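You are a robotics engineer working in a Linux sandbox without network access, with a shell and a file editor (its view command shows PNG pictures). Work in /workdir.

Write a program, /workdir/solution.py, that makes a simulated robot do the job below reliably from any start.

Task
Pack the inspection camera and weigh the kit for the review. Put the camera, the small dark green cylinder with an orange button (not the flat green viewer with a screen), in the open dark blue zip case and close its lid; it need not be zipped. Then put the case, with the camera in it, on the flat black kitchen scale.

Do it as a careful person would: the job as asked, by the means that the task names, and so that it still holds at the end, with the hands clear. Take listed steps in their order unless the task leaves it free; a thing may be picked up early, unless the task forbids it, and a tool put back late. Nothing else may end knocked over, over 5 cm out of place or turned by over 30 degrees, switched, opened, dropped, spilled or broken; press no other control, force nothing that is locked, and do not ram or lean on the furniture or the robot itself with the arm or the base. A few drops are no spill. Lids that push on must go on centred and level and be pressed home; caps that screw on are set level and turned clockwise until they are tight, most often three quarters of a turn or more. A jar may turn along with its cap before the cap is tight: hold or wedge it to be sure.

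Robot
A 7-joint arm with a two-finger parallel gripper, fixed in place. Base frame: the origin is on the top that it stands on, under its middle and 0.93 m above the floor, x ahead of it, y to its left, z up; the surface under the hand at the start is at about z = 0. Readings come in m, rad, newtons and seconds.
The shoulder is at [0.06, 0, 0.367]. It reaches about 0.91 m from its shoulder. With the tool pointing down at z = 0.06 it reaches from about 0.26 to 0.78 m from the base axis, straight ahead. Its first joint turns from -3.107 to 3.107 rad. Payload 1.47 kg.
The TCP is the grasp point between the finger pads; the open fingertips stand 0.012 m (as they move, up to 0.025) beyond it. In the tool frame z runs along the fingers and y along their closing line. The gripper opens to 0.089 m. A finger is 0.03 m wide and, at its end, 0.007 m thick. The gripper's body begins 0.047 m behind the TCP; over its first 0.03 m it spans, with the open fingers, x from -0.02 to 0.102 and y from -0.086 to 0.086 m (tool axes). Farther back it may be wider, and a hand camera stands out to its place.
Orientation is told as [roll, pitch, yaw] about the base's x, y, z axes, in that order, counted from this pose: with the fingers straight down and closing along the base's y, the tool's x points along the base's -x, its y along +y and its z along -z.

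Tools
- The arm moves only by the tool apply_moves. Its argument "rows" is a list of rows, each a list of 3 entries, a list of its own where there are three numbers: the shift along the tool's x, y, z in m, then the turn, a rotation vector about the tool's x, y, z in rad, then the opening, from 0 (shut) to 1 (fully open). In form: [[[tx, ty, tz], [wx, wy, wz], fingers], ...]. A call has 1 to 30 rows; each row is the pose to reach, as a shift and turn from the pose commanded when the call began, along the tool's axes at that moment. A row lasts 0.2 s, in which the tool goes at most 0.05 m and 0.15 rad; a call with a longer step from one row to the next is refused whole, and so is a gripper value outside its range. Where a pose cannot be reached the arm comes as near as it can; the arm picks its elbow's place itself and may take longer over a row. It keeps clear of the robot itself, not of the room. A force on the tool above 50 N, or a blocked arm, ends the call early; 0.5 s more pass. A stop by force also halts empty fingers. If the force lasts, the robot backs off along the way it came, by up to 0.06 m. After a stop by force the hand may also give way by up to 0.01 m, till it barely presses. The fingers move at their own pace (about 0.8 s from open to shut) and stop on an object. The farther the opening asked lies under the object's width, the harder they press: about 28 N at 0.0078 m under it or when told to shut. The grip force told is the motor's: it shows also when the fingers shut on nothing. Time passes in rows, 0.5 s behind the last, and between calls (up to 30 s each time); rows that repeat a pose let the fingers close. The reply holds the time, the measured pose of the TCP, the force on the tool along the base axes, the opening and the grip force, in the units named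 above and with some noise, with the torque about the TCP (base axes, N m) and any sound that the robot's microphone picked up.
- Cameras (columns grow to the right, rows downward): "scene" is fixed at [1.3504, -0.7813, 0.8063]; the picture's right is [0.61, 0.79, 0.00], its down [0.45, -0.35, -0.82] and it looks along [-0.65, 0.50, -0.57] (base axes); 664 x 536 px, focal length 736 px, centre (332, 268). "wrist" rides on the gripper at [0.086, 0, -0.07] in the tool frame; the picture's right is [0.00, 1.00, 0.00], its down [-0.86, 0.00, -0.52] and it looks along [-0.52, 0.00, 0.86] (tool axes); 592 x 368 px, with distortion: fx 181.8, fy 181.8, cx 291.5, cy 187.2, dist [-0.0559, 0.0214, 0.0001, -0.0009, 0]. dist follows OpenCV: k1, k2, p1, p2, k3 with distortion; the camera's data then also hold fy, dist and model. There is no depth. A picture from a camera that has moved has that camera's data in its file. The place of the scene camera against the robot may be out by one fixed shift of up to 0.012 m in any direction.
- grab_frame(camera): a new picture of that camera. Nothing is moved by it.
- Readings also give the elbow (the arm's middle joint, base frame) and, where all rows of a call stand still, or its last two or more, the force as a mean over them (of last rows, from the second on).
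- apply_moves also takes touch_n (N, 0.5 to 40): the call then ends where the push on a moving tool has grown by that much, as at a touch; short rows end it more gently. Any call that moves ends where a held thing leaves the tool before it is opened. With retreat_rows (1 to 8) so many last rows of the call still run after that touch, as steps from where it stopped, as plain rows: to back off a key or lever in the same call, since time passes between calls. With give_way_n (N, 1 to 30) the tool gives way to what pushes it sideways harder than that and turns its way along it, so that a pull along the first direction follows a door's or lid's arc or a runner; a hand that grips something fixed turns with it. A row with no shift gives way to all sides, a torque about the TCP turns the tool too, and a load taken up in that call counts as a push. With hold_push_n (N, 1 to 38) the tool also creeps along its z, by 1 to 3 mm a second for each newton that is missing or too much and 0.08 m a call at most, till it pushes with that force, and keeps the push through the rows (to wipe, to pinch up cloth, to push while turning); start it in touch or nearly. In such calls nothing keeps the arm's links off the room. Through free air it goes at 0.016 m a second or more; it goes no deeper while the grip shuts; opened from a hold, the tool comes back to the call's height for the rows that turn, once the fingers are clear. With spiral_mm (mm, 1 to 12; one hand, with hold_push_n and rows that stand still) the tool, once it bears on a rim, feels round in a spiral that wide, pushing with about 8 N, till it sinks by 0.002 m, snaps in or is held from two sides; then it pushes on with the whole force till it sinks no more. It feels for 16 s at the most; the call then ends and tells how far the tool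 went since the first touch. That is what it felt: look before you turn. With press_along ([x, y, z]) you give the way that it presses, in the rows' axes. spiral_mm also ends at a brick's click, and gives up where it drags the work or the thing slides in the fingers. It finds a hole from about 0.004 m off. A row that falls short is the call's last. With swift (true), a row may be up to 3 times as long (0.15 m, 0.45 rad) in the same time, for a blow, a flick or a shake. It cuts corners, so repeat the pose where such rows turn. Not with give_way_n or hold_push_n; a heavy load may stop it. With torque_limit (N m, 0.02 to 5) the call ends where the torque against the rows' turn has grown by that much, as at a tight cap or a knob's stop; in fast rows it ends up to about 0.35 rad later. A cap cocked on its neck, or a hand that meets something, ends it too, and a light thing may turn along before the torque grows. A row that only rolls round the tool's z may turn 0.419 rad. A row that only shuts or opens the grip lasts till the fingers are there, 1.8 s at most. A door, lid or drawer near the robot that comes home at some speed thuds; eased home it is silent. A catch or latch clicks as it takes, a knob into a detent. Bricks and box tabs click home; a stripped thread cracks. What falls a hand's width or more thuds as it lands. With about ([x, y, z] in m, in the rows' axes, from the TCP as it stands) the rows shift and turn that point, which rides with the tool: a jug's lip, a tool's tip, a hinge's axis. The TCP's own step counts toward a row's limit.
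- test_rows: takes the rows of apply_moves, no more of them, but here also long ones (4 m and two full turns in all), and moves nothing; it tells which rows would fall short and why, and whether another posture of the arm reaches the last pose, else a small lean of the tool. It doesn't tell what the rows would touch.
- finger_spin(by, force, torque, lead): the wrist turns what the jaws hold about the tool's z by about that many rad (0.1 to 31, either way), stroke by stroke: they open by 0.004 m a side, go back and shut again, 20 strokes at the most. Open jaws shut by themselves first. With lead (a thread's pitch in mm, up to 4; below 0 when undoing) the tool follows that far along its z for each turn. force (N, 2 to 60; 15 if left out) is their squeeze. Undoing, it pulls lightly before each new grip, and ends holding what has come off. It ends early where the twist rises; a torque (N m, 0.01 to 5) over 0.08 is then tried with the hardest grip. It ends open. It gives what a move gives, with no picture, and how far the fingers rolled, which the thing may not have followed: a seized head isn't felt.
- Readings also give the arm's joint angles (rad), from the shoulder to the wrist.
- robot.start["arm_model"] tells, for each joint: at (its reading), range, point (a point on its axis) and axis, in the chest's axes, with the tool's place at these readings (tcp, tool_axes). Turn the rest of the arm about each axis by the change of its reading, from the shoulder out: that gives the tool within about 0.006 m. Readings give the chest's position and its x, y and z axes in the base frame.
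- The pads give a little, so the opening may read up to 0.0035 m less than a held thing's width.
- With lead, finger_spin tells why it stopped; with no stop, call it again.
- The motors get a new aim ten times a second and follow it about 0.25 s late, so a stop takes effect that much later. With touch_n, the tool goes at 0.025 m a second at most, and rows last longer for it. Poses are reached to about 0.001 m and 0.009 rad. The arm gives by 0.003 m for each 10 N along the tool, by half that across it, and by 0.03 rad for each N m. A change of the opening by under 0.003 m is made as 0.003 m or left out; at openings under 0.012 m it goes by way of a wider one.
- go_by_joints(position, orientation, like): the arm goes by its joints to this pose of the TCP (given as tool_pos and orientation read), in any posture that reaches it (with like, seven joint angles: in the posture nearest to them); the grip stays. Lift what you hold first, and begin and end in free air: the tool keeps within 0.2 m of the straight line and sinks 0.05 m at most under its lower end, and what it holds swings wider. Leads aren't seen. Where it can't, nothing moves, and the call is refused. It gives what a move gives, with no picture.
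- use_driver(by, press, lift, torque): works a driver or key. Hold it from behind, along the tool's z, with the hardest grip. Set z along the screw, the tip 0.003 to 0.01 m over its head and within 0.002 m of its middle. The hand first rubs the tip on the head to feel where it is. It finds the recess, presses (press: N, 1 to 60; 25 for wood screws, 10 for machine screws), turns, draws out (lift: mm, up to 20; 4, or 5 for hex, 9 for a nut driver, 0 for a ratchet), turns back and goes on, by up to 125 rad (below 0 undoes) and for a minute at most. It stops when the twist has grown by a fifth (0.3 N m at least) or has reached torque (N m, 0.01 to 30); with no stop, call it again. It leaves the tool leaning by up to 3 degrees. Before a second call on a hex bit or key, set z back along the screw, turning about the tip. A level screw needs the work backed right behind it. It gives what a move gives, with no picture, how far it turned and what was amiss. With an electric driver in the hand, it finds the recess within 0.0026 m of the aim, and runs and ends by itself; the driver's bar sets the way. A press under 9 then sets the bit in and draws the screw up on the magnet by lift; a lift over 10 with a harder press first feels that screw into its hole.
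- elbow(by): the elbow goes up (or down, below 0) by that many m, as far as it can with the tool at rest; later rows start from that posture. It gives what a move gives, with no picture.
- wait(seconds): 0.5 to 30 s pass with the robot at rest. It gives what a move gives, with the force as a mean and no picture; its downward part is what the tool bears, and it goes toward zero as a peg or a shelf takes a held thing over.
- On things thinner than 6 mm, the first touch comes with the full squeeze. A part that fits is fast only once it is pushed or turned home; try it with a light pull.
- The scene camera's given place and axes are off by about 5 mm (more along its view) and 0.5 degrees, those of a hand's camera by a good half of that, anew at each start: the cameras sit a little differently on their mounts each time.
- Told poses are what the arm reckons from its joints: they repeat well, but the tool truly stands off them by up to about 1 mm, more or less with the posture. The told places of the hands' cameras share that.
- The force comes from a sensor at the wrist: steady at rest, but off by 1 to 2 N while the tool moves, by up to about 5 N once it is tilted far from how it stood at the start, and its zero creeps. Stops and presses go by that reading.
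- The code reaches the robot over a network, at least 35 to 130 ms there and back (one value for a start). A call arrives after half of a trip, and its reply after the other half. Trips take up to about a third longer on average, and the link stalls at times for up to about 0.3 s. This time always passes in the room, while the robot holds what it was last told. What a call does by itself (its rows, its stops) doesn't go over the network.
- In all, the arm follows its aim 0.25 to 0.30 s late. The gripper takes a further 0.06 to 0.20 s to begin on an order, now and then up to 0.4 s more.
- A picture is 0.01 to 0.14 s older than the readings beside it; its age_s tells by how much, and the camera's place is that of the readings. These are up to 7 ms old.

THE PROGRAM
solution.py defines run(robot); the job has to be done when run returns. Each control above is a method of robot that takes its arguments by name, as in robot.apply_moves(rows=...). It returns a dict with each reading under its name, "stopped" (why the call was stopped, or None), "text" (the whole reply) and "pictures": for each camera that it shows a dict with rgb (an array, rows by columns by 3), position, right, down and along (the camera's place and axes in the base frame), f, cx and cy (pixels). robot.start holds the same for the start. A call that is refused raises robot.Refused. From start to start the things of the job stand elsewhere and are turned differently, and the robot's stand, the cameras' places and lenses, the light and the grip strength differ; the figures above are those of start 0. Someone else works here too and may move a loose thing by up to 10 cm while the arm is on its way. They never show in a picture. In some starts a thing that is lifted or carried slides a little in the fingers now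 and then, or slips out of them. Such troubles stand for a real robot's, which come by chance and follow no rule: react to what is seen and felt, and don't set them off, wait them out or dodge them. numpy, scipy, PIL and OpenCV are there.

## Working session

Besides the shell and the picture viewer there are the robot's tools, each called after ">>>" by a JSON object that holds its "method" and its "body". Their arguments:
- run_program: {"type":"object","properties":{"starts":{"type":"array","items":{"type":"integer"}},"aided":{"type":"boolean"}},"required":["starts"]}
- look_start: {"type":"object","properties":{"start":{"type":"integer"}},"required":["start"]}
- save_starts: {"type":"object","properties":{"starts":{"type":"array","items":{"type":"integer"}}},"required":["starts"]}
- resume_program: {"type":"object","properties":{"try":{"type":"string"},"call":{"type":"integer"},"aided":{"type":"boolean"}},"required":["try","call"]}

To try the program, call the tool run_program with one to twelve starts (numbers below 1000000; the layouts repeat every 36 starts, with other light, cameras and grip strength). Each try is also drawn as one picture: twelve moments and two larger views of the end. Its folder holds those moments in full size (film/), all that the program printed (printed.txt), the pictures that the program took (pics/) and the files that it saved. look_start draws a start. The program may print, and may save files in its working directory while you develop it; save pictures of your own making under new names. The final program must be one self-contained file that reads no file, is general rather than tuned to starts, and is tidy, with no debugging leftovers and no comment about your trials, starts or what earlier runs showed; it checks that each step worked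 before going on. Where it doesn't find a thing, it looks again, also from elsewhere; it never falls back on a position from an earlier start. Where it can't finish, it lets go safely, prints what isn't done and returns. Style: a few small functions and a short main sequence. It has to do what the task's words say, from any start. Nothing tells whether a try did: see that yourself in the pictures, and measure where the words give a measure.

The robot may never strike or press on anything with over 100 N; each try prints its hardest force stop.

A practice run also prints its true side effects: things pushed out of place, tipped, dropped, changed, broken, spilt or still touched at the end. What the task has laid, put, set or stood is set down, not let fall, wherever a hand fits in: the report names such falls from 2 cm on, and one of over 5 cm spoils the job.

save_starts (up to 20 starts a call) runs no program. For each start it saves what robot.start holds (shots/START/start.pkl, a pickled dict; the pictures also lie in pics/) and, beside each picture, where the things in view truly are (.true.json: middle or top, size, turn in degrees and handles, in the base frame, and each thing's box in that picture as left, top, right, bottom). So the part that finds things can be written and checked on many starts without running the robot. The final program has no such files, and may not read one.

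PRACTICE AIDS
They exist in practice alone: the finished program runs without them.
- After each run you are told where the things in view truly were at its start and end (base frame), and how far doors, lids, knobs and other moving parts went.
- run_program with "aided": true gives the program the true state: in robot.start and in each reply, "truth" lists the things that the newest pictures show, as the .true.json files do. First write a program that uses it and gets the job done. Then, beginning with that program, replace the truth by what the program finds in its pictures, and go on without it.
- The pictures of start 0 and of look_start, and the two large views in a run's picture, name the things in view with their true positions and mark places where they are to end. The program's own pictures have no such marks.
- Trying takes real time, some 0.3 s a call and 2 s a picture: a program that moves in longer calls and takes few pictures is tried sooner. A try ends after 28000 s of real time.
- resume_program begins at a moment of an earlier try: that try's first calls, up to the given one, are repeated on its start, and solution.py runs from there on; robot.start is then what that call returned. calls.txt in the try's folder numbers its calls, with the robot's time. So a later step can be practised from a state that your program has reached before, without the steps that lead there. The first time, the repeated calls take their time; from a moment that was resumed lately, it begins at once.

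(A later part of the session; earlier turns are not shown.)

>>> {"method": "run_program", "body": {"starts": [82,117,86,88,89], "aided": true}}

```text
start 82: the program ran to its end; ended at 261 s after 154 calls; force stops 0; side effects: none; picture: runs/014_start82/film.png
truly, at the start (base frame, m): inspection camera middle [0.395, 0.058, 0.013], turned -37.0 degrees; zip case middle [0.705, -0.064, 0.01], turned -137.0 degrees; zip case lid middle [0.758, -0.014, 0.052], turned to 115.5 degrees (shut 0.0, open 178.0); kitchen scale middle [0.662, -0.441, 0.009], turned -134.0 degrees; stick first section middle [0.583, 0.188, 0.01], slid to 0.0 (shut 0.0, open 0.218); telescopic stick middle [0.589, 0.181, 0.01], turned 147.0 degrees; stick tip section middle [0.565, 0.215, 0.01], slid to 0.0 (shut 0.0, open 0.218); camera light button middle [0.395, 0.058, 0.026], slid to -0.0 (shut 0.0, open 0.002); camera power button middle [0.382, 0.068, 0.026], slid to -0.0 (shut 0.0, open 0.002); wrist cord middle [0.625, 0.017, 0.002]; lid pocket cord middle [0.724, 0.017, 0.054]; lid pocket cord middle [0.733, 0.007, 0.054]; case zip middle [0.632, -0.057, 0.018], slid to 0.0 (shut 0.104, open 0.0); lid pocket cord middle [0.742, -0.002, 0.054]; lid pocket cord middle [0.753, -0.014, 0.054]; viewer power button middle [0.335, -0.041, 0.019], slid to -0.0 (shut 0.0, open 0.002)
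truly, at the end (base frame, m): zip case middle [0.699, -0.069, 0.01], turned -138.0 degrees; zip case lid middle [0.699, -0.069, 0.033], turned to 0.0 degrees (shut 0.0, open 178.0); kitchen scale middle [0.662, -0.441, 0.009], turned -134.0 degrees; case zip middle [0.626, -0.06, 0.018], slid to 0.0 (shut 0.104, open 0.0); wrist cord middle [0.625, 0.017, 0.002]; charging cradle middle [0.58, -0.177, 0.014], turned -45.0 degrees; user guide leaflet middle [0.802, -0.203, 0.001], its own corners [[0.716, -0.213, 0.0], [0.726, -0.224, 0.001], [0.83, -0.13, 0.001], [0.82, -0.119, 0.0]], 57% lying open; warranty card middle [0.89, -0.037, 0.0], turned -28.0 degrees; specification leaflet middle [0.893, -0.095, 0.001], its own corners [[0.807, -0.101, 0.0], [0.816, -0.113, 0.001], [0.924, -0.023, 0.001], [0.915, -0.012, 0.001]], 57% lying open; cradle lead middle [0.483, -0.146, 0.003]; telescopic stick middle [0.589, 0.181, 0.01], turned 147.0 degrees; cradle plug middle [0.474, -0.219, 0.011], turned 135.0 degrees; power bank middle [0.527, -0.272, 0.011], turned 135.0 degrees; stick tip section middle [0.565, 0.215, 0.01], slid to 0.0 (shut 0.0, open 0.218); camera box inner flap middle [0.826, -0.327, 0.047], turned to 93.0 degrees (shut 0.0, open 150.0); camera box middle [0.913, -0.275, 0.047], turned -136.0 degrees
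truly, parts that move: zip case lid turns from 0 (shut) to 178 (open) degrees: 115.5 at the start, -0 to 115.5 on the way, 0 at the end; stick first section slides from 0 (shut) to 218 (open) mm: 0 at the start, 0 to 0 on the way, 0 at the end; stick tip section slides from 0 (shut) to 218 (open) mm: 0 at the start, 0 to 0 on the way, 0 at the end; camera light button slides from 0 (shut) to 2 (open) mm: -0 at the start, -0 to -0 on the way, -0 at the end; camera power button slides from 0 (shut) to 2 (open) mm: -0 at the start, -0 to -0 on the way, -0 at the end; case zip slides from 104 (shut) to 0 (open) mm: 0 at the start, 0 to 0 on the way, 0 at the end; viewer power button slides from 0 (shut) to 2 (open) mm: -0 at the start, -0 to -0 on the way, -0 at the end; viewer still button slides from 0 (shut) to 2 (open) mm: -0 at the start, -0 to -0 on the way, -0 at the end
Trouble: the camera has moved.
Trouble: the thing slipped out of the fingers.
Trouble: the camera is not to be seen in the tray.
Trouble: the shut case or the scale is not to be seen.
CRASH Traceback (most recent call last):
AttributeError: 'list' object has no attribute 'ndim'
During handling of the above exception, another exception occurred:
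Traceback (most recent call last):
ValueError: setting an array element with a sequence. The requested array has an inhomogeneous shape after 1 dimensions. The detected shape was (8,) + inhomogeneous part.

start 117: the program ran to its end; ended at 117 s after 59 calls; force stops 0; side effects: none; picture: runs/014_start117/film.png
truly, at the start (base frame, m): inspection camera middle [0.395, 0.058, 0.013], turned -37.0 degrees; zip case middle [0.77, -0.068, 0.01], turned -40.0 degrees; zip case lid middle [0.713, -0.021, 0.052], turned to 115.0 degrees (shut 0.0, open 178.0); kitchen scale middle [0.714, -0.438, 0.009], turned -136.0 degrees; cradle lead middle [0.483, -0.146, 0.003]; viewer power button middle [0.335, -0.041, 0.019], slid to -0.0 (shut 0.0, open 0.002); viewer still button middle [0.315, -0.061, 0.019], slid to -0.0 (shut 0.0, open 0.002); cradle plug middle [0.474, -0.219, 0.011], turned 135.0 degrees; camera light button middle [0.395, 0.058, 0.026], slid to -0.0 (shut 0.0, open 0.002); camera power button middle [0.382, 0.068, 0.026], slid to -0.0 (shut 0.0, open 0.002); charging cradle middle [0.58, -0.177, 0.014], turned -45.0 degrees; lid pocket cord middle [0.687, -0.059, 0.054]; camera viewer middle [0.29, -0.014, 0.009], turned -50.0 degrees; lid pocket cord middle [0.695, -0.049, 0.054]; power bank middle [0.527, -0.272, 0.011], turned 135.0 degrees; lid pocket cord middle [0.704, -0.039, 0.054]
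truly, at the end (base frame, m): zip case middle [0.775, -0.073, 0.01], turned -37.0 degrees; zip case lid middle [0.775, -0.073, 0.033], turned to 0.0 degrees (shut 0.0, open 178.0); kitchen scale middle [0.714, -0.438, 0.009], turned -136.0 degrees; case zip middle [0.781, -0.146, 0.018], slid to 0.0 (shut 0.104, open 0.0); user guide leaflet middle [0.802, -0.203, 0.001], its own corners [[0.716, -0.213, 0.0], [0.726, -0.223, 0.001], [0.83, -0.129, 0.0], [0.82, -0.119, 0.0]], 57% lying open; specification leaflet middle [0.893, -0.095, 0.001], its own corners [[0.807, -0.101, 0.0], [0.816, -0.112, 0.001], [0.924, -0.023, 0.001], [0.915, -0.012, 0.001]], 57% lying open; warranty card middle [0.891, -0.037, 0.0], turned -29.0 degrees; wrist cord middle [0.625, 0.017, 0.002]; charging cradle middle [0.58, -0.177, 0.014], turned -45.0 degrees; camera box inner flap middle [0.826, -0.327, 0.047], turned to 93.0 degrees (shut 0.0, open 150.0); camera box middle [0.913, -0.275, 0.047], turned -136.0 degrees; camera box dust flap middle [0.845, -0.34, 0.092], turned to 88.8 degrees (shut 0.0, open 140.0); camera box end flap middle [0.843, -0.365, 0.048], turned to 90.0 degrees (shut 0.0, open 160.0); cradle lead middle [0.483, -0.146, 0.003]; power bank middle [0.527, -0.272, 0.011], turned 135.0 degrees; microphone lead middle [0.962, -0.049, 0.281]
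truly, parts that move: zip case lid turns from 0 (shut) to 178 (open) degrees: 115 at the start, -0 to 115.1 on the way, 0 at the end; viewer power button slides from 0 (shut) to 2 (open) mm: -0 at the start, -0 to -0 on the way, -0 at the end; viewer still button slides from 0 (shut) to 2 (open) mm: -0 at the start, -0 to -0 on the way, -0 at the end; camera light button slides from 0 (shut) to 2 (open) mm: -0 at the start, -0 to -0 on the way, -0 at the end; camera power button slides from 0 (shut) to 2 (open) mm: -0 at the start, -0 to -0 on the way, -0 at the end; stick tip section slides from 0 (shut) to 218 (open) mm: 0 at the start, 0 to 0 on the way, 0 at the end; stick first section slides from 0 (shut) to 218 (open) mm: 0 at the start, 0 to 0 on the way, 0 at the end; stick second section slides from 0 (shut) to 218 (open) mm: 0 at the start, 0 to 0 on the way, 0 at the end
CRASH Traceback (most recent call last):
AttributeError: 'list' object has no attribute 'ndim'
During handling of the above exception, another exception occurred:
Traceback (most recent call last):
ValueError: setting an array element with a sequence. The requested array has an inhomogeneous shape after 1 dimensions. The detected shape was (8,) + inhomogeneous part.

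start 86: the program ran to its end; ended at 120 s after 59 calls; force stops 0; side effects: none; picture: runs/014_start86/film.png
truly, at the start (base frame, m): inspection camera middle [0.395, 0.058, 0.013], turned -37.0 degrees; zip case middle [0.77, -0.068, 0.01], turned -40.0 degrees; zip case lid middle [0.713, -0.021, 0.052], turned to 115.0 degrees (shut 0.0, open 178.0); kitchen scale middle [0.707, -0.417, 0.009], turned 54.0 degrees; cradle plug middle [0.474, -0.219, 0.011], turned 135.0 degrees; power bank middle [0.527, -0.272, 0.011], turned 135.0 degrees; cradle lead middle [0.483, -0.146, 0.003]; charging cradle middle [0.58, -0.177, 0.014], turned -45.0 degrees; lid pocket cord middle [0.687, -0.06, 0.054]; lid pocket cord middle [0.695, -0.05, 0.054]; viewer power button middle [0.335, -0.041, 0.019], slid to -0.0 (shut 0.0, open 0.002); viewer still button middle [0.315, -0.062, 0.019], slid to -0.0 (shut 0.0, open 0.002); lid pocket cord middle [0.704, -0.04, 0.054]; lid pocket cord middle [0.714, -0.027, 0.054]; white charging lead middle [0.564, -0.452, 0.002]; wrist cord middle [0.625, 0.017, 0.002]
truly, at the end (base frame, m): zip case middle [0.773, -0.071, 0.01], turned -39.0 degrees; zip case lid middle [0.773, -0.071, 0.033], turned to 0.0 degrees (shut 0.0, open 178.0); kitchen scale middle [0.707, -0.417, 0.009], turned 54.0 degrees; case zip middle [0.776, -0.144, 0.018], slid to 0.0 (shut 0.104, open 0.0); user guide leaflet middle [0.802, -0.203, 0.001], its own corners [[0.716, -0.213, 0.0], [0.726, -0.224, 0.001], [0.83, -0.13, 0.001], [0.82, -0.119, 0.0]], 57% lying open; specification leaflet middle [0.893, -0.095, 0.001], its own corners [[0.807, -0.101, 0.0], [0.816, -0.112, 0.001], [0.924, -0.023, 0.001], [0.915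, -0.012, 0.001]], 57% lying open; warranty card middle [0.891, -0.037, 0.0], turned -29.0 degrees; wrist cord middle [0.625, 0.017, 0.002]; charging cradle middle [0.58, -0.177, 0.014], turned -45.0 degrees; camera box middle [0.913, -0.275, 0.047], turned -136.0 degrees; camera box inner flap middle [0.826, -0.327, 0.047], turned to 93.0 degrees (shut 0.0, open 150.0); camera box dust flap middle [0.845, -0.34, 0.092], turned to 88.8 degrees (shut 0.0, open 140.0); cradle lead middle [0.483, -0.146, 0.003]; camera box end flap middle [0.843, -0.365, 0.048], turned to 90.0 degrees (shut 0.0, open 160.0); microphone lead middle [0.962, -0.049, 0.281]; power bank middle [0.527, -0.272, 0.011], turned 135.0 degrees
truly, parts that move: zip case lid turns from 0 (shut) to 178 (open) degrees: 115 at the start, -0 to 116.8 on the way, 0 at the end; viewer power button slides from 0 (shut) to 2 (open) mm: -0 at the start, -0 to -0 on the way, -0 at the end; viewer still button slides from 0 (shut) to 2 (open) mm: -0 at the start, -0 to -0 on the way, -0 at the end; camera light button slides from 0 (shut) to 2 (open) mm: -0 at the start, -0 to -0 on the way, -0 at the end; camera power button slides from 0 (shut) to 2 (open) mm: -0 at the start, -0 to -0 on the way, -0 at the end; stick tip section slides from 0 (shut) to 218 (open) mm: 0 at the start, 0 to 0 on the way, 0 at the end; stick first section slides from 0 (shut) to 218 (open) mm: 0 at the start, 0 to 0 on the way, 0 at the end; stick second section slides from 0 (shut) to 218 (open) mm: 0 at the start, 0 to 0 on the way, 0 at the end
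CRASH Traceback (most recent call last):
AttributeError: 'list' object has no attribute 'ndim'
During handling of the above exception, another exception occurred:
Traceback (most recent call last):
ValueError: setting an array element with a sequence. The requested array has an inhomogeneous shape after 1 dimensions. The detected shape was (7,) + inhomogeneous part.

start 88: the program ran to its end; ended at 108 s after 59 calls; force stops 0; side effects: none; picture: runs/014_start88/film.png
truly, at the start (base frame, m): inspection camera middle [0.36, 0.093, 0.013], turned -37.0 degrees; zip case middle [0.642, -0.094, 0.01], turned -131.0 degrees; zip case lid middle [0.69, -0.039, 0.052], turned to 114.8 degrees (shut 0.0, open 178.0); kitchen scale middle [0.64, -0.358, 0.009], turned -117.0 degrees; camera light button middle [0.36, 0.093, 0.026], slid to -0.0 (shut 0.0, open 0.002); camera power button middle [0.346, 0.104, 0.026], slid to -0.0 (shut 0.0, open 0.002); lid pocket cord middle [0.653, -0.012, 0.054]; wrist cord middle [0.59, 0.052, 0.002]; viewer power button middle [0.3, -0.006, 0.019], slid to -0.0 (shut 0.0, open 0.002); lid pocket cord middle [0.663, -0.021, 0.054]; telescopic stick middle [0.553, 0.216, 0.01], turned 147.0 degrees; lid pocket cord middle [0.672, -0.029, 0.054]; stick tip section middle [0.53, 0.251, 0.01], slid to 0.0 (shut 0.0, open 0.218); viewer still button middle [0.279, -0.026, 0.019], slid to -0.0 (shut 0.0, open 0.002); case zip middle [0.569, -0.095, 0.018], slid to 0.0 (shut 0.104, open 0.0); cradle lead middle [0.448, -0.11, 0.003]
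truly, at the end (base frame, m): zip case middle [0.642, -0.094, 0.01], turned -131.0 degrees; zip case lid middle [0.642, -0.094, 0.033], turned to -0.0 degrees (shut 0.0, open 178.0); kitchen scale middle [0.64, -0.358, 0.009], turned -117.0 degrees; case zip middle [0.569, -0.095, 0.018], slid to 0.0 (shut 0.104, open 0.0); charging cradle middle [0.544, -0.141, 0.014], turned -45.0 degrees; user guide leaflet middle [0.767, -0.167, 0.001], its own corners [[0.681, -0.177, 0.0], [0.691, -0.188, 0.001], [0.795, -0.094, 0.001], [0.785, -0.083, 0.0]], 57% lying open; wrist cord middle [0.59, 0.052, 0.002]; cradle lead middle [0.448, -0.11, 0.003]; power bank middle [0.492, -0.237, 0.011], turned 135.0 degrees; cradle plug middle [0.438, -0.183, 0.011], turned 135.0 degrees; specification leaflet middle [0.857, -0.06, 0.001], its own corners [[0.772, -0.066, 0.0], [0.781, -0.077, 0.001], [0.889, 0.012, 0.001], [0.879, 0.024, 0.001]], 57% lying open; warranty card middle [0.854, -0.002, 0.0], turned -28.0 degrees; camera box inner flap middle [0.79, -0.291, 0.047], turned to 93.0 degrees (shut 0.0, open 150.0); camera box dust flap middle [0.81, -0.304, 0.092], turned to 88.8 degrees (shut 0.0, open 140.0); camera box middle [0.878, -0.24, 0.047], turned -136.0 degrees; camera box end flap middle [0.807, -0.329, 0.048], turned to 90.0 degrees (shut 0.0, open 160.0)
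truly, parts that move: zip case lid turns from 0 (shut) to 178 (open) degrees: 114.8 at the start, -0 to 114.8 on the way, -0 at the end; camera light button slides from 0 (shut) to 2 (open) mm: -0 at the start, -0 to -0 on the way, -0 at the end; camera power button slides from 0 (shut) to 2 (open) mm: -0 at the start, -0 to -0 on the way, -0 at the end; viewer power button slides from 0 (shut) to 2 (open) mm: -0 at the start, -0 to -0 on the way, -0 at the end; stick tip section slides from 0 (shut) to 218 (open) mm: 0 at the start, 0 to 0 on the way, 0 at the end; viewer still button slides from 0 (shut) to 2 (open) mm: -0 at the start, -0 to -0 on the way, -0 at the end; case zip slides from 104 (shut) to 0 (open) mm: 0 at the start, 0 to 0 on the way, 0 at the end; stick first section slides from 0 (shut) to 218 (open) mm: 0 at the start, 0 to 0 on the way, 0 at the end
CRASH Traceback (most recent call last):
AttributeError: 'list' object has no attribute 'ndim'
During handling of the above exception, another exception occurred:
Traceback (most recent call last):
ValueError: setting an array element with a sequence. The requested array has an inhomogeneous shape after 1 dimensions. The detected shape was (6,) + inhomogeneous part.

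start 89: the program ran to its end; ended at 106 s after 59 calls; force stops 0; side effects: none; picture: runs/014_start89/film.png
truly, at the start (base frame, m): inspection camera middle [0.395, 0.058, 0.013], turned -37.0 degrees; zip case middle [0.672, -0.121, 0.01], turned 53.0 degrees; zip case lid middle [0.628, -0.18, 0.052], turned to 114.8 degrees (shut 0.0, open 178.0); kitchen scale middle [0.702, -0.357, 0.009], turned 40.0 degrees; camera light button middle [0.395, 0.058, 0.026], slid to -0.0 (shut 0.0, open 0.002); camera power button middle [0.382, 0.068, 0.026], slid to -0.0 (shut 0.0, open 0.002); viewer power button middle [0.335, -0.041, 0.019], slid to -0.0 (shut 0.0, open 0.002); viewer still button middle [0.315, -0.061, 0.019], slid to -0.0 (shut 0.0, open 0.002); cradle lead middle [0.483, -0.146, 0.003]; camera viewer middle [0.29, -0.014, 0.009], turned -50.0 degrees; wrist cord middle [0.625, 0.017, 0.002]; cradle plug middle [0.474, -0.219, 0.011], turned 135.0 degrees; charging cradle middle [0.58, -0.177, 0.014], turned -45.0 degrees; telescopic stick middle [0.588, 0.181, 0.01], turned 147.0 degrees; power bank middle [0.527, -0.272, 0.011], turned 135.0 degrees; stick tip section middle [0.565, 0.215, 0.01], slid to 0.0 (shut 0.0, open 0.218)
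truly, at the end (base frame, m): zip case middle [0.672, -0.121, 0.01], turned 53.0 degrees; zip case lid middle [0.672, -0.121, 0.033], turned to 0.0 degrees (shut 0.0, open 178.0); kitchen scale middle [0.702, -0.357, 0.009], turned 40.0 degrees; case zip middle [0.745, -0.116, 0.018], slid to 0.0 (shut 0.104, open 0.0); charging cradle middle [0.58, -0.177, 0.014], turned -45.0 degrees; wrist cord middle [0.625, 0.017, 0.002]; user guide leaflet middle [0.802, -0.203, 0.001], its own corners [[0.716, -0.213, 0.0], [0.726, -0.223, 0.001], [0.83, -0.129, 0.001], [0.82, -0.119, 0.0]], 57% lying open; cradle lead middle [0.483, -0.146, 0.003]; power bank middle [0.527, -0.272, 0.011], turned 135.0 degrees; cradle plug middle [0.474, -0.219, 0.011], turned 135.0 degrees; specification leaflet middle [0.893, -0.095, 0.001], its own corners [[0.807, -0.101, 0.0], [0.816, -0.112, 0.001], [0.924, -0.023, 0.001], [0.915, -0.012, 0.001]], 57% lying open; warranty card middle [0.89, -0.037, 0.0], turned -28.0 degrees; camera box inner flap middle [0.826, -0.327, 0.047], turned to 93.0 degrees (shut 0.0, open 150.0); camera box dust flap middle [0.845, -0.34, 0.092], turned to 88.8 degrees (shut 0.0, open 140.0); telescopic stick middle [0.588, 0.181, 0.01], turned 147.0 degrees; kitchen scale tare button middle [0.784, -0.378, 0.019], slid to -0.0 (shut 0.0, open 0.002)
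truly, parts that move: zip case lid turns from 0 (shut) to 178 (open) degrees: 114.8 at the start, -0 to 114.8 on the way, 0 at the end; camera light button slides from 0 (shut) to 2 (open) mm: -0 at the start, -0 to -0 on the way, -0 at the end; camera power button slides from 0 (shut) to 2 (open) mm: -0 at the start, -0 to -0 on the way, -0 at the end; viewer power button slides from 0 (shut) to 2 (open) mm: -0 at the start, -0 to -0 on the way, -0 at the end; viewer still button slides from 0 (shut) to 2 (open) mm: -0 at the start, -0 to -0 on the way, -0 at the end; stick tip section slides from 0 (shut) to 218 (open) mm: 0 at the start, 0 to 0 on the way, 0 at the end; stick first section slides from 0 (shut) to 218 (open) mm: 0 at the start, 0 to 0 on the way, 0 at the end; stick second section slides from 0 (shut) to 218 (open) mm: 0 at the start, 0 to 0 on the way, 0 at the end
CRASH Traceback (most recent call last):
AttributeError: 'list' object has no attribute 'ndim'
During handling of the above exception, another exception occurred:
Traceback (most recent call last):
ValueError: setting an array element with a sequence. The requested array has an inhomogeneous shape after 1 dimensions. The detected shape was (6,) + inhomogeneous part.
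```

```bash
cd /workdir; cat dev/wrap.py; cat dev/mk.sh; cat dev/pr.sh; wc dev/core.py
```

```text
# ---- development wrapper ----
import pickle, io, contextlib, traceback, time as _time
_LOG=[]; _T={}
class _R:
    def __init__(s, robot): s.r, s.start, s.Refused, s.job = robot, robot.start, robot.Refused, None
    def __getattr__(s, name):
        def call(**k):
            out = getattr(s.r, name)(**k)
            import inspect
            tag = '/'.join(f.function for f in inspect.stack(0)[1:8][::-1] if f.function not in ('run','_run','work','<lambda>','snap','look','call','<listcomp>','_exec','main','<module>'))
            if name == 'grab_frame':
                for x in out.get('truth') or []: _T[x['name']] = x
                a = s.job.arm
                _LOG.append(dict(tag=tag, pic=out['pictures'][k['camera']], cam=k['camera'], truth=out.get('truth'), known=dict(_T), pose=a.pose, opening=a.now['opening'], held=a.held))
                print(f'  PIC {len(_LOG)-1}', tag, [(x['name'][-6:], x['centre'], x.get('yaw', x.get('now'))) for x in out.get('truth') or [] if x['name'] in ('inspection camera','zip case','zip case lid','kitchen scale')])
            else:
                r = out
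                print(f"{r['time']:.1f}", tag, r['tool_pos'], np.round(r['orientation'],2), 'F', r['wrist_force'], 'open', r['opening'], 'q', np.round(r['joint angles'], 1), (r['stopped'] or '').replace('the force on the tool changed by as much as was asked','TOUCH')[:70], [l[:80] for l in r['text'].split('\n') if 'heard' in l] or '')
            return out
        return call
_init, _note, _cheap, _fit, _search = Job.__init__, Job.note, Arm.cheapest, Fit.__init__, search
def _i(s, robot): _init(s, robot); robot.job = s
def _d(f): return f"{f.kind.model.__name__[:-6]} {np.round(f.place[:2],4)} {np.round(f.place[2:]/DEG,1)} z{f.z} c={f.contrast:.2f} col={f.colour:.2f} seen={f.seen:.2f}"
def _n(s, fit): fit = _note(s, fit); print('  NOTE', _d(fit)); return fit
_FITS=[]
def _f(s, *a, **k):
    _fit(s, *a, **k); _FITS.append(s)
    if sys._getframe(1).f_code.co_name != 'search': print('  FIT', _d(s))
def search(views, kind, *a, **k):
    _FITS.clear(); t=_time.process_time(); r = _search(views, kind, *a, **k)
    rest = [f for f in _FITS if not r or np.hypot(*(f.place-r.place)[:2])>0.03]
    print('  SEARCH', kind.model.__name__, r and _d(r), '| next', rest and _d(max(rest,key=lambda f:f.score)), f'{_time.process_time()-t:.1f}s'); return r
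def _c(s, options):
    r = _cheap(s, options); o=[x for x in options if x[1] is r[0]][0]
    print('  PLAN', sys._getframe(1).f_code.co_name, 'cost %.2f best %.2f'%(o[0], min(x[0] for x in options)), 'tilt', round(np.degrees(np.arccos(min(1,-r[0][0][2,2])))), [np.round(x[:2,3],3).tolist()+[round(np.degrees(np.arctan2(x[1,0],x[0,0])))] if np.ndim(x) else x for x in r[1:]]); return r
import sys
Job.__init__, Job.note, Arm.cheapest, Fit.__init__ = _i, _n, _c, _f
_run = run
def run(robot):
    buf = io.StringIO(); R=_R(robot)
    with contextlib.redirect_stdout(buf):
        try: _run(R); print('mount', np.round(R.job.mount*1000,1))
        except Exception: print('CRASH', traceback.format_exc())
    open('full.txt', 'w').write(buf.getvalue()); pickle.dump(_LOG, open('log.pkl','wb'))
    print('\n'.join(l for l in buf.getvalue().split('\n') if l[:1].isupper()))
_sag=sag
def sag(*a):
    r=_sag(*a); print('  SAG',round(r*1000)); return r
#!/bin/bash
cd /workdir; cat dev/core.py dev/wrap.py > solution.py; python3 -c "import ast;ast.parse(open('solution.py').read())"
#!/bin/bash
sed -e "s/ q \[[^]]*\]//; s/[][(),']//g; s/  */ /g; s/_model//; s/stopped in row/STOP/" runs/$1/full.txt | grep -vE "${2:-travel|plan_look}" | cut -c1-${3:-210}
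  899  5401 43703 dev/core.py
```

```bash
cd /workdir; sed -n 1,420p dev/core.py
```

```text
"""Packs the inspection camera in its zip case, closes the lid and puts the case on the kitchen scale.

Things are found with the hand camera, by fitting their outlines and colours to its pictures.
Lengths are in metres, angles in radians, poses are 4 x 4 matrices in the base frame.
"""
import copy
import itertools
from collections import namedtuple
from contextlib import suppress

import cv2
import numpy as np
from scipy.spatial.transform import Rotation

DEG = np.pi / 180
X, Y, Z = np.eye(3)
FULL_OPEN = 0.0888
CAMERA_RADIUS = 0.013
CASE_HALF = np.array([0.0415, 0.074])  # the case's x runs from its hinge to its front
CASE_CORNER = 0.024
CASE_TOP = 0.04
SHELL = 0.019  # depth of the tray and of the lid
TRAY_FLOOR = 0.005
HINGE = np.array([-0.0426, 0.0, 0.02])
LID_OPEN = 115 * DEG
SCALE_HALF = np.array([0.075, 0.09])
SCALE_TOP = 0.018
SCALE_BUTTON = (0.049, -0.068, SCALE_TOP)
SCALE_DISPLAY = (0.0, -0.065, SCALE_TOP)
CARRY_HEIGHT = 0.04  # of the case's bottom: over the scale and small things, yet no way to fall
WOOD = np.array([0.85, 0.67, 0.49], np.float32)
FIRST_LOOKS = [(0.4, 0.1), (0.62, -0.38), (0.72, 0.0)]
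MORE_LOOKS = [(0.4, -0.5), (0.4, -0.2), (0.65, -0.2), (0.58, 0.22), (0.35, 0.35)]


class Trouble(Exception):
    """A step did not work out."""


# Geometry

def shift(x=0.0, y=0.0, z=0.0):
    pose = np.eye(4)
    pose[:3, 3] = x, y, z
    return pose


def turn(axis, angle):
    pose = np.eye(4)
    pose[:3, :3] = cv2.Rodrigues(np.asarray(axis, float) * angle)[0]
    return pose


def aim(yaw, pitch=0.0, roll=0.0):
    """The fingers pointing down, then leant; a positive pitch swings them toward the hand camera's side."""
    return turn(Z, yaw) @ turn(X, roll) @ turn(Y, pitch + np.pi)


def apply(pose, points):
    return np.asarray(points) @ pose[:3, :3].T + pose[:3, 3]


def apply_each(frames, points):
    return np.reshape(points, (-1, 3)) @ frames[:, :3, :3].transpose(0, 2, 1) + frames[:, None, :3, 3]


def frames_of(places, z):
    """Level frames at height z for rows of (x, y, yaw, ...)."""
    frames = np.tile(shift(z=z), (len(places), 1, 1))
    frames[:, :3, :3] = Rotation.from_rotvec(np.outer(places[:, 2], Z)).as_matrix()
    frames[:, :2, 3] = places[:, :2]
    return frames


def rotvec(pose):
    return Rotation.from_matrix(pose[:3, :3]).as_rotvec()


def difference(start, end):
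    """The shift and the rotation vector that lead from one pose to another."""
    return end[:3, 3] - start[:3, 3], rotvec(end @ np.linalg.inv(start))


def apart(start, end):
    """The distance between two poses, a radian counting as 0.1 m."""
    way, spin = difference(start, end)
    return np.linalg.norm(np.r_[way, 0.1 * spin])


def in_steps(start, poses, length, angle):
    path = []
    for pose in poses:
        way, spin = difference(start, pose)
        count = int(max(np.linalg.norm(way) / length, np.linalg.norm(spin) / angle)) + 1
        for part in np.arange(1, count + 1) / count:
            path.append(shift(*(start[:3, 3] + part * way)) @ turn(spin, part) @ shift(*-start[:3, 3]) @ start)
        start = pose
    return path


def raised(pose, height):
    return shift(z=max(0, height - pose[2, 3])) @ pose


def drawn_in(pose, height):
    """The pose moved into the free air over the middle of the table."""
    pose = raised(pose, height)
    pose[:2, 3] *= min(1, 0.62 / np.hypot(*pose[:2, 3]))
    return pose


def patch(half_x, half_y, x=0.0, y=0.0, z=0.0, count=5):
    span = np.linspace(-1, 1, count)
    return np.array([(x + u * half_x, y + v * half_y, z) for u in span for v in span])


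def lid_frame(angle):
    return shift(*HINGE) @ turn(Y, -angle) @ shift(-HINGE[0])


def outside_case(points):
    """How far points, given in the frame of the tray or the lid, lie outside its rounded outline."""
    beyond = np.maximum(np.abs(points[..., :2]) - CASE_HALF + CASE_CORNER, 0)
    return np.hypot(beyond[..., 0], beyond[..., 1]) - CASE_CORNER


# The hand and the arm

def tip_length(opening):
    return np.interp(opening, [0, 0.027, 0.044, 0.067, 0.089], [0.0244, 0.025, 0.0237, 0.0195, 0.012])


def hand_balls(pose, opening):
    """Balls (centres, radii) that stand for the hand; the first five are its camera, body and wrist."""
    tip, half = tip_length(opening), opening / 2
    balls = [(0.093, 0, -0.082, 0.022), (-0.04, 0, -0.12, 0.028), (0, 0, -0.13, 0.048),
             (0, 0, -0.19, 0.045), (0, 0, -0.25, 0.05)]
    for side in (-1, 1):
        balls += [(x, side * (half + 0.0035), tip - back, 0.0035)
                  for x in (-0.0115, 0.0115) for back in (0.0035, 0.012, 0.02, 0.028)]
        balls += [(0, side * (half + 0.01), tip - 0.045, 0.016), (0, side * (half + 0.027), tip - 0.08, 0.016),
                  (0, side * 0.028, -0.08, 0.025)]
    balls = np.array(balls)
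    return apply(pose, balls[:, :3]), balls[:, 3]


def gap_to_lid(lid, pose, opening):
    centres, radii = hand_balls(np.linalg.inv(lid) @ pose, opening)
    side, face = outside_case(centres), np.abs(centres[:, 2] - SHELL / 2) - SHELL / 2
    return np.min(np.hypot(np.maximum(side, 0), np.maximum(face, 0)) + np.minimum(np.maximum(side, face), 0) - radii)


def overhang(poses, opening):
    """How far the hand reaches into the air high over the table's far side, where the microphone hangs."""
    centres, radii = (np.concatenate(part) for part in zip(*(hand_balls(pose, opening) for pose in poses)))
    return max(0.0, np.max(np.minimum(np.hypot(*centres[:, :2].T) - 0.77, centres[:, 2] - 0.19) + radii))


class Arm:
    def __init__(self, robot):
        self.robot, self.now, self.grip = robot, robot.start, 1.0
        self.held = None  # corners of the thing in the fingers, in the tool frame
        self.width, self.trail = 0.0, []  # its width, and its way from the last place where it can be put down
        model, chest = robot.start["arm_model"], np.array(robot.start["chest position"])
        self.at, self.limits = np.array(model["at"]), np.array(model["range"])
        self.points, self.axes = np.array(model["point"]) + chest, np.array(model["axis"])
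        self.home = shift(*(model["tcp"] + chest))
        self.home[:3, :3] = np.array(model["tool_axes"]).T

    @property
    def pose(self):
        pose = shift(*self.now["tool_pos"])
        pose[:3, :3] = Rotation.from_euler("xyz", self.now["orientation"]).as_matrix()
        return pose @ aim(0)

    def forward(self, joints):
        """The tool's pose and the Jacobian."""
        chain, points, axes = np.eye(4), [], []
        for point, axis, angle in zip(self.points, self.axes, joints - self.at):
            points.append(apply(chain, point))
            axes.append(chain[:3, :3] @ axis)
            chain = chain @ shift(*point) @ turn(axis, angle) @ shift(*-point)
        pose = chain @ self.home
        return pose, np.hstack([np.cross(axes, pose[:3, 3] - points), axes]).T

    def inverse(self, pose, seed=None):
        """Joint angles with the elbow up and well inside their limits, or None."""
        if seed is None:
            bearing = np.arctan2(pose[1, 3], pose[0, 3] - self.points[0, 0])
            spin = (bearing - np.arctan2(pose[1, 1], pose[0, 1]) + 2.5 * np.pi) % (2 * np.pi) - np.pi
            seed = [bearing, 0.6, 0, 1.7, 0, 0.9, spin]
        joints = np.array(seed, float)
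        for _ in range(30):
            reached, jacobian = self.forward(joints)
            error = np.concatenate(difference(reached, pose))
            if np.linalg.norm(error) < 1e-3:
                free = np.all((joints > self.limits[:, 0] + 0.15) & (joints < self.limits[:, 1] - 0.15))
                return joints if free and joints[3] > 0.7 else None
            jacobian[:, 2] *= 0.2
            step = jacobian.T @ np.linalg.solve(jacobian @ jacobian.T + 1e-4 * np.eye(6), error)
            step[2] *= 0.2
            joints += step * min(1, 0.5 / np.abs(step).max())
        return None

    def reaches(self, poses):
        joints = None
        for pose in [poses[0]] + in_steps(poses[0], poses[1:], 0.2, 0.7):
            joints = self.inverse(pose, joints)
            if joints is None:
                return False
        return True

    def cheapest(self, options):
        """Of options (cost, poses, ...), the cheapest that the arm can go to and follow, without its cost."""
        for _, poses, *rest in sorted(options, key=lambda option: option[0]):
            if self.reaches([drawn_in(poses[0], 0.2), *poses]):
                return poses, *rest
        raise Trouble("the place is out of reach")

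    def move(self, *poses, step=0.04, touch=None):
        """Goes straight from pose to pose. Tells whether a touch of `touch` newtons ended the move."""
        path = in_steps(self.pose, poses, step, 0.11)
        stops = {"touch_n": touch} if touch else {}
        for first in range(0, len(path), 30):
            steps = np.linalg.inv(self.pose) @ np.array(path[first:first + 30])
            self.now = self.robot.apply_moves(rows=[[s[:3, 3].tolist(), rotvec(s).tolist(), self.grip] for s in steps], **stops)
            stopped = self.now["stopped"] or ""
            if self.held is not None and ("left the tool" in stopped or self.now["opening"] < self.width - 0.012):
                self.held = None
                raise Trouble("the thing slipped out of the fingers")
            if stopped and touch:
                return True
            if stopped:
                raise Trouble("the arm was stopped")
        if apart(self.pose, poses[-1]) > 0.01:
            raise Trouble("the arm fell short")
        if self.held is not None:
            self.trail += poses
        return False

    def jaws(self, opening):
        self.grip = float(np.clip(opening / FULL_OPEN, 0, 1))
        self.now = self.robot.apply_moves(rows=[[[0, 0, 0], [0, 0, 0], self.grip]])

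    def take(self, frame, half, width):
        """Shuts the fingers on a thing that fills a box about this frame."""
        self.jaws(0)
        self.width = self.now["opening"]
        if abs(self.width - width) > 0.005:
            self.jaws(min(self.width + 0.02, FULL_OPEN))
            raise Trouble("the fingers did not get hold of the thing")
        self.held = apply(np.linalg.inv(self.pose) @ frame, list(itertools.product(*((-h, h) for h in half))))
        self.trail = [self.pose]

    def lower(self, pose):
        """Lowers the held thing till it bears on something; tells whether that was where the pose says."""
        touched = self.move(shift(z=-0.008) @ pose, step=0.004, touch=3.5)
        return touched and self.pose[2, 3] < pose[2, 3] + 0.016

    def let_go(self):
        self.held = None
        self.jaws(self.now["opening"] + 0.014)
        self.move(self.pose @ shift(z=-0.04), step=0.01)
        self.move(self.pose @ shift(z=-0.03))

    def back_off(self):
        """Puts a held thing down where its trail begins, or else where it is, and draws the hand back."""
        with suppress(Trouble, self.robot.Refused):
            if self.held is not None and self.trail[1:]:
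                self.move(*self.trail[:0:-1], step=0.025)
        with suppress(Trouble, self.robot.Refused):
            if self.held is not None:
                self.lower(shift(z=self.trail[0][2, 3] - self.pose[2, 3] - SCALE_TOP) @ self.pose)
        with suppress(Trouble, self.robot.Refused):
            self.let_go()

    def travel(self, pose):
        """Goes to a pose over the things on the table; a held thing is kept level and low."""
        here = self.pose
        if apart(here, pose) < 0.03:
            return self.move(pose)
        height = 0.2 if self.held is None else 0.135
        start, end = drawn_in(here, height), drawn_in(pose, height)
        joints = self.inverse(end)
        if joints is None:
            raise Trouble("the place is out of reach")
        self.move(raised(here, 0.135), start)
        if self.held is None:
            angles = Rotation.from_matrix((end @ aim(0))[:3, :3]).as_euler("xyz")
            self.now = self.robot.go_by_joints(position=end[:3, 3].tolist(), orientation=angles.tolist(), like=joints.tolist())
        else:
            middle = self.forward((joints + self.now["joint angles"]) / 2)[0]
            middle[:3, 3] = (start[:3, 3] + end[:3, 3]) / 2
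            self.move(middle, end)
        return self.move(raised(pose, 0.135), pose)


# Pictures

def ramp(value, low, high):
    return np.clip((value - low) / (high - low), 0, 1)


class View:
    """A picture of the hand camera, undistorted, white-balanced on the wood and turned into colour cues."""

    def __init__(self, picture, pose, opening, held, mount=(0, 0, 0)):
        self.pose = pose
        self.eye = picture["position"] + pose[:3, :3] @ mount
        lens = np.array([[picture["f"], 0, picture["cx"]], [0, picture["fy"], picture["cy"]], [0, 0, 1]])
        self.projection = lens @ np.array([picture["right"], picture["down"], picture["along"]])
        rgb = cv2.GaussianBlur(picture["rgb"].astype(np.float32) / 255, (0, 0), 0.6)
        maps = cv2.initUndistortRectifyMap(lens, np.array(picture["dist"], float), None, lens, rgb.shape[1::-1], cv2.CV_32FC1)
        rgb = cv2.remap(rgb, *maps, cv2.INTER_LINEAR, borderMode=cv2.BORDER_REPLICATE)
        colours = rgb[:300].reshape(-1, 3)
        warmth = colours[:, 0] - colours[:, 2]
        self.rgb = rgb * WOOD / np.median(colours[warmth >= 0.6 * np.percentile(warmth, 95)], axis=0)
        r, g, b = self.rgb.transpose(2, 0, 1)
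        green = g - np.maximum(r, b)
        wood = ramp((r - b) / (r + 0.1), 0.18, 0.28)
        cues = {
            "wood": wood,
            "clutter": cv2.morphologyEx((1 - wood) * ramp(g, 0.7, 0.6), cv2.MORPH_OPEN, np.ones((5, 5))),
            "warm": (r - 0.88 * b) / 0.08,
            "not navy": np.maximum((r - 0.95 * b) / (0.02 + 0.1 * b), (r - 0.6) / 0.1),
            "not green": -green / 0.025,
            "green": ramp(green, 0, 0.02),
            "navy": ramp(b - np.maximum(r, g), -0.02, 0) * ramp(r, 0.42, 0.3),
            "black": ramp(np.abs(r - b) - 0.2 * r, 0.04, 0.01) * ramp(r, 0.9, 0.7),
            "display": ramp(green, -0.03, 0) * ramp(g, 0.3, 0.45),
            "white line": ramp(cv2.morphologyEx(b, cv2.MORPH_TOPHAT, np.ones((7, 7))), 0.08, 0.2),
        }
        hand = self.hand_mask(opening, held)
        self.cues = {name: np.where(hand, np.float32("nan"), cue) for name, cue in cues.items()}

    def hand_mask(self, opening, held):
        half, tip = opening / 2, tip_length(opening)
        finger = [(x, half + y, tip + z) for x in (-0.018, 0.018)
                  for y, z in ((-0.003, 0.001), (0.01, 0.001), (-0.003, -0.06), (0.045, -0.06))]
        mask = np.zeros(self.rgb.shape[:2], np.uint8)
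        mask[305:] = 1
        for part in [finger, np.multiply(finger, (1, -1, 1))] + ([] if held is None else [held]):
            corners = np.clip(self.pixels(apply(self.pose, part)), -5000, 5000)
            cv2.fillConvexPoly(mask, cv2.convexHull(corners.astype(np.int32)), 1)
        return mask > 0

    def pixels(self, points):
        rays = (points - self.eye) @ self.projection.T
        return (rays[..., :2] / np.maximum(rays[..., 2:], 1e-3)).astype(np.float32)

    def sample(self, cue, frames, points):
        """The cue at the points of each frame; NaN where they are out of sight."""
        values = cv2.remap(self.cues[cue], self.pixels(apply_each(frames, points)), None, cv2.INTER_LINEAR, borderValue=np.nan)
        return values.reshape(len(frames), *points.shape[:-1])

    def edge(self, cue, frames, rings, blur):
        """The contrast across a body's outline, point by point, between `blur` inside and outside of it."""
        outer, inner = (self.sample(cue, frames, rings(grow)).max(axis=1) for grow in (blur, -blur))
        return np.tanh((outer - inner) * min(1, blur / 0.004))

    def in_line(self, halves, frames, rings):
        """Which points of an outline have one half of the case before or behind them."""
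        back = np.linalg.inv(halves)
        points, eye = apply_each(back @ frames, rings), apply_each(back, self.eye)
        slope = (points - eye) / (points[..., 2:] - eye[..., 2:] + 1e-9)
        covered = np.any([outside_case(eye + slope * (z - eye[..., 2:])) < 0 for z in (0.003, SHELL)], axis=0)
        return covered.reshape(len(frames), *rings.shape[:-1]).all(axis=1)


def share(views, cue, frames, points):
    """For each frame, the mean of a cue over those of its points that are in sight."""
    values = np.hstack([view.sample(cue, frames, points) for view in views])
    return (np.nansum(values, axis=1) + 0.15) / (np.isfinite(values).sum(axis=1) + 0.5)


def climb(score, guess, units, reach):
    """Pattern search from coarse to fine; score(guesses, blur) rates many guesses at once."""
    stencil = np.array(list(itertools.product((0, -1, 1), repeat=len(guess)))) * units
    while reach > 0.0003:
        for _ in range(10):
            guesses = guess + 0.5 * reach * stencil
            best = np.argmax(score(guesses, max(reach, 0.0015)))
            guess = guesses[best]
            if best == 0:
                break
        reach /= 2
    return guess


def finger_outline(grow):
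    corners = np.array([(0.0155, 0.0514, -0.0047), (0.0155, 0.0514, 0.0093), (0.0155, 0.0444, 0.0093),
                        (-0.0145, 0.0444, 0.0093), (-0.0145, 0.0444, -0.0227)])
    corners += 0.6 * grow * np.array([(0, 1, 0), (0.7, 1, 0.7), (0.7, -1, 0.7), (0, -1, 0), (0, -1, 0)])
    line = np.vstack([np.linspace(a, b, 10)[2:-2] for a, b in zip(corners, corners[1:])])
    return np.vstack([line, line * (1, -1, 1)])[None]


def mount_error(views):
    """How far the hand camera sits off its told place (tool axes), from the outline of the open fingers."""
    view = copy.copy(views[0])
    view.cues = {"bright": np.max([other.rgb[..., 0] for other in views], axis=0) / 0.25}

    def score(errors, blur):
        hands = np.array([view.pose @ shift(*-error) for error in errors])
        return np.nansum(view.edge("bright", hands, finger_outline, blur), axis=1)

    grid = 0.002 * np.array(list(itertools.product(range(-4, 5), repeat=3)))
    return climb(score, grid[np.argmax(score(grid, 0.003))], np.ones(3), 0.003)


def sag(first, later, case):
    """How far the held case has slid in the fingers since the first picture, going by the lettering on its lid."""
    slides = list(itertools.product((0, -0.001, 0.001), [0], np.r_[0:25, -8:0] * -0.001))
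    lid = first.pixels(apply_each(np.array([case @ shift(*slide) for slide in slides]), patch(0.01, 0.03, z=CASE_TOP, count=45)))
    marks = []
    for red in (first.rgb[:310, :, 0], later.rgb[:310, :, 0]):
        values = cv2.remap(np.log((red + 0.05) / (cv2.GaussianBlur(red, (0, 0), 3) + 0.05)), lid, None, cv2.INTER_LINEAR)
        marks.append(values / (np.linalg.norm(values, axis=1, keepdims=True) + 1e-6))
    return abs(slides[np.argmax(marks[1] @ marks[0][0])][2])
```

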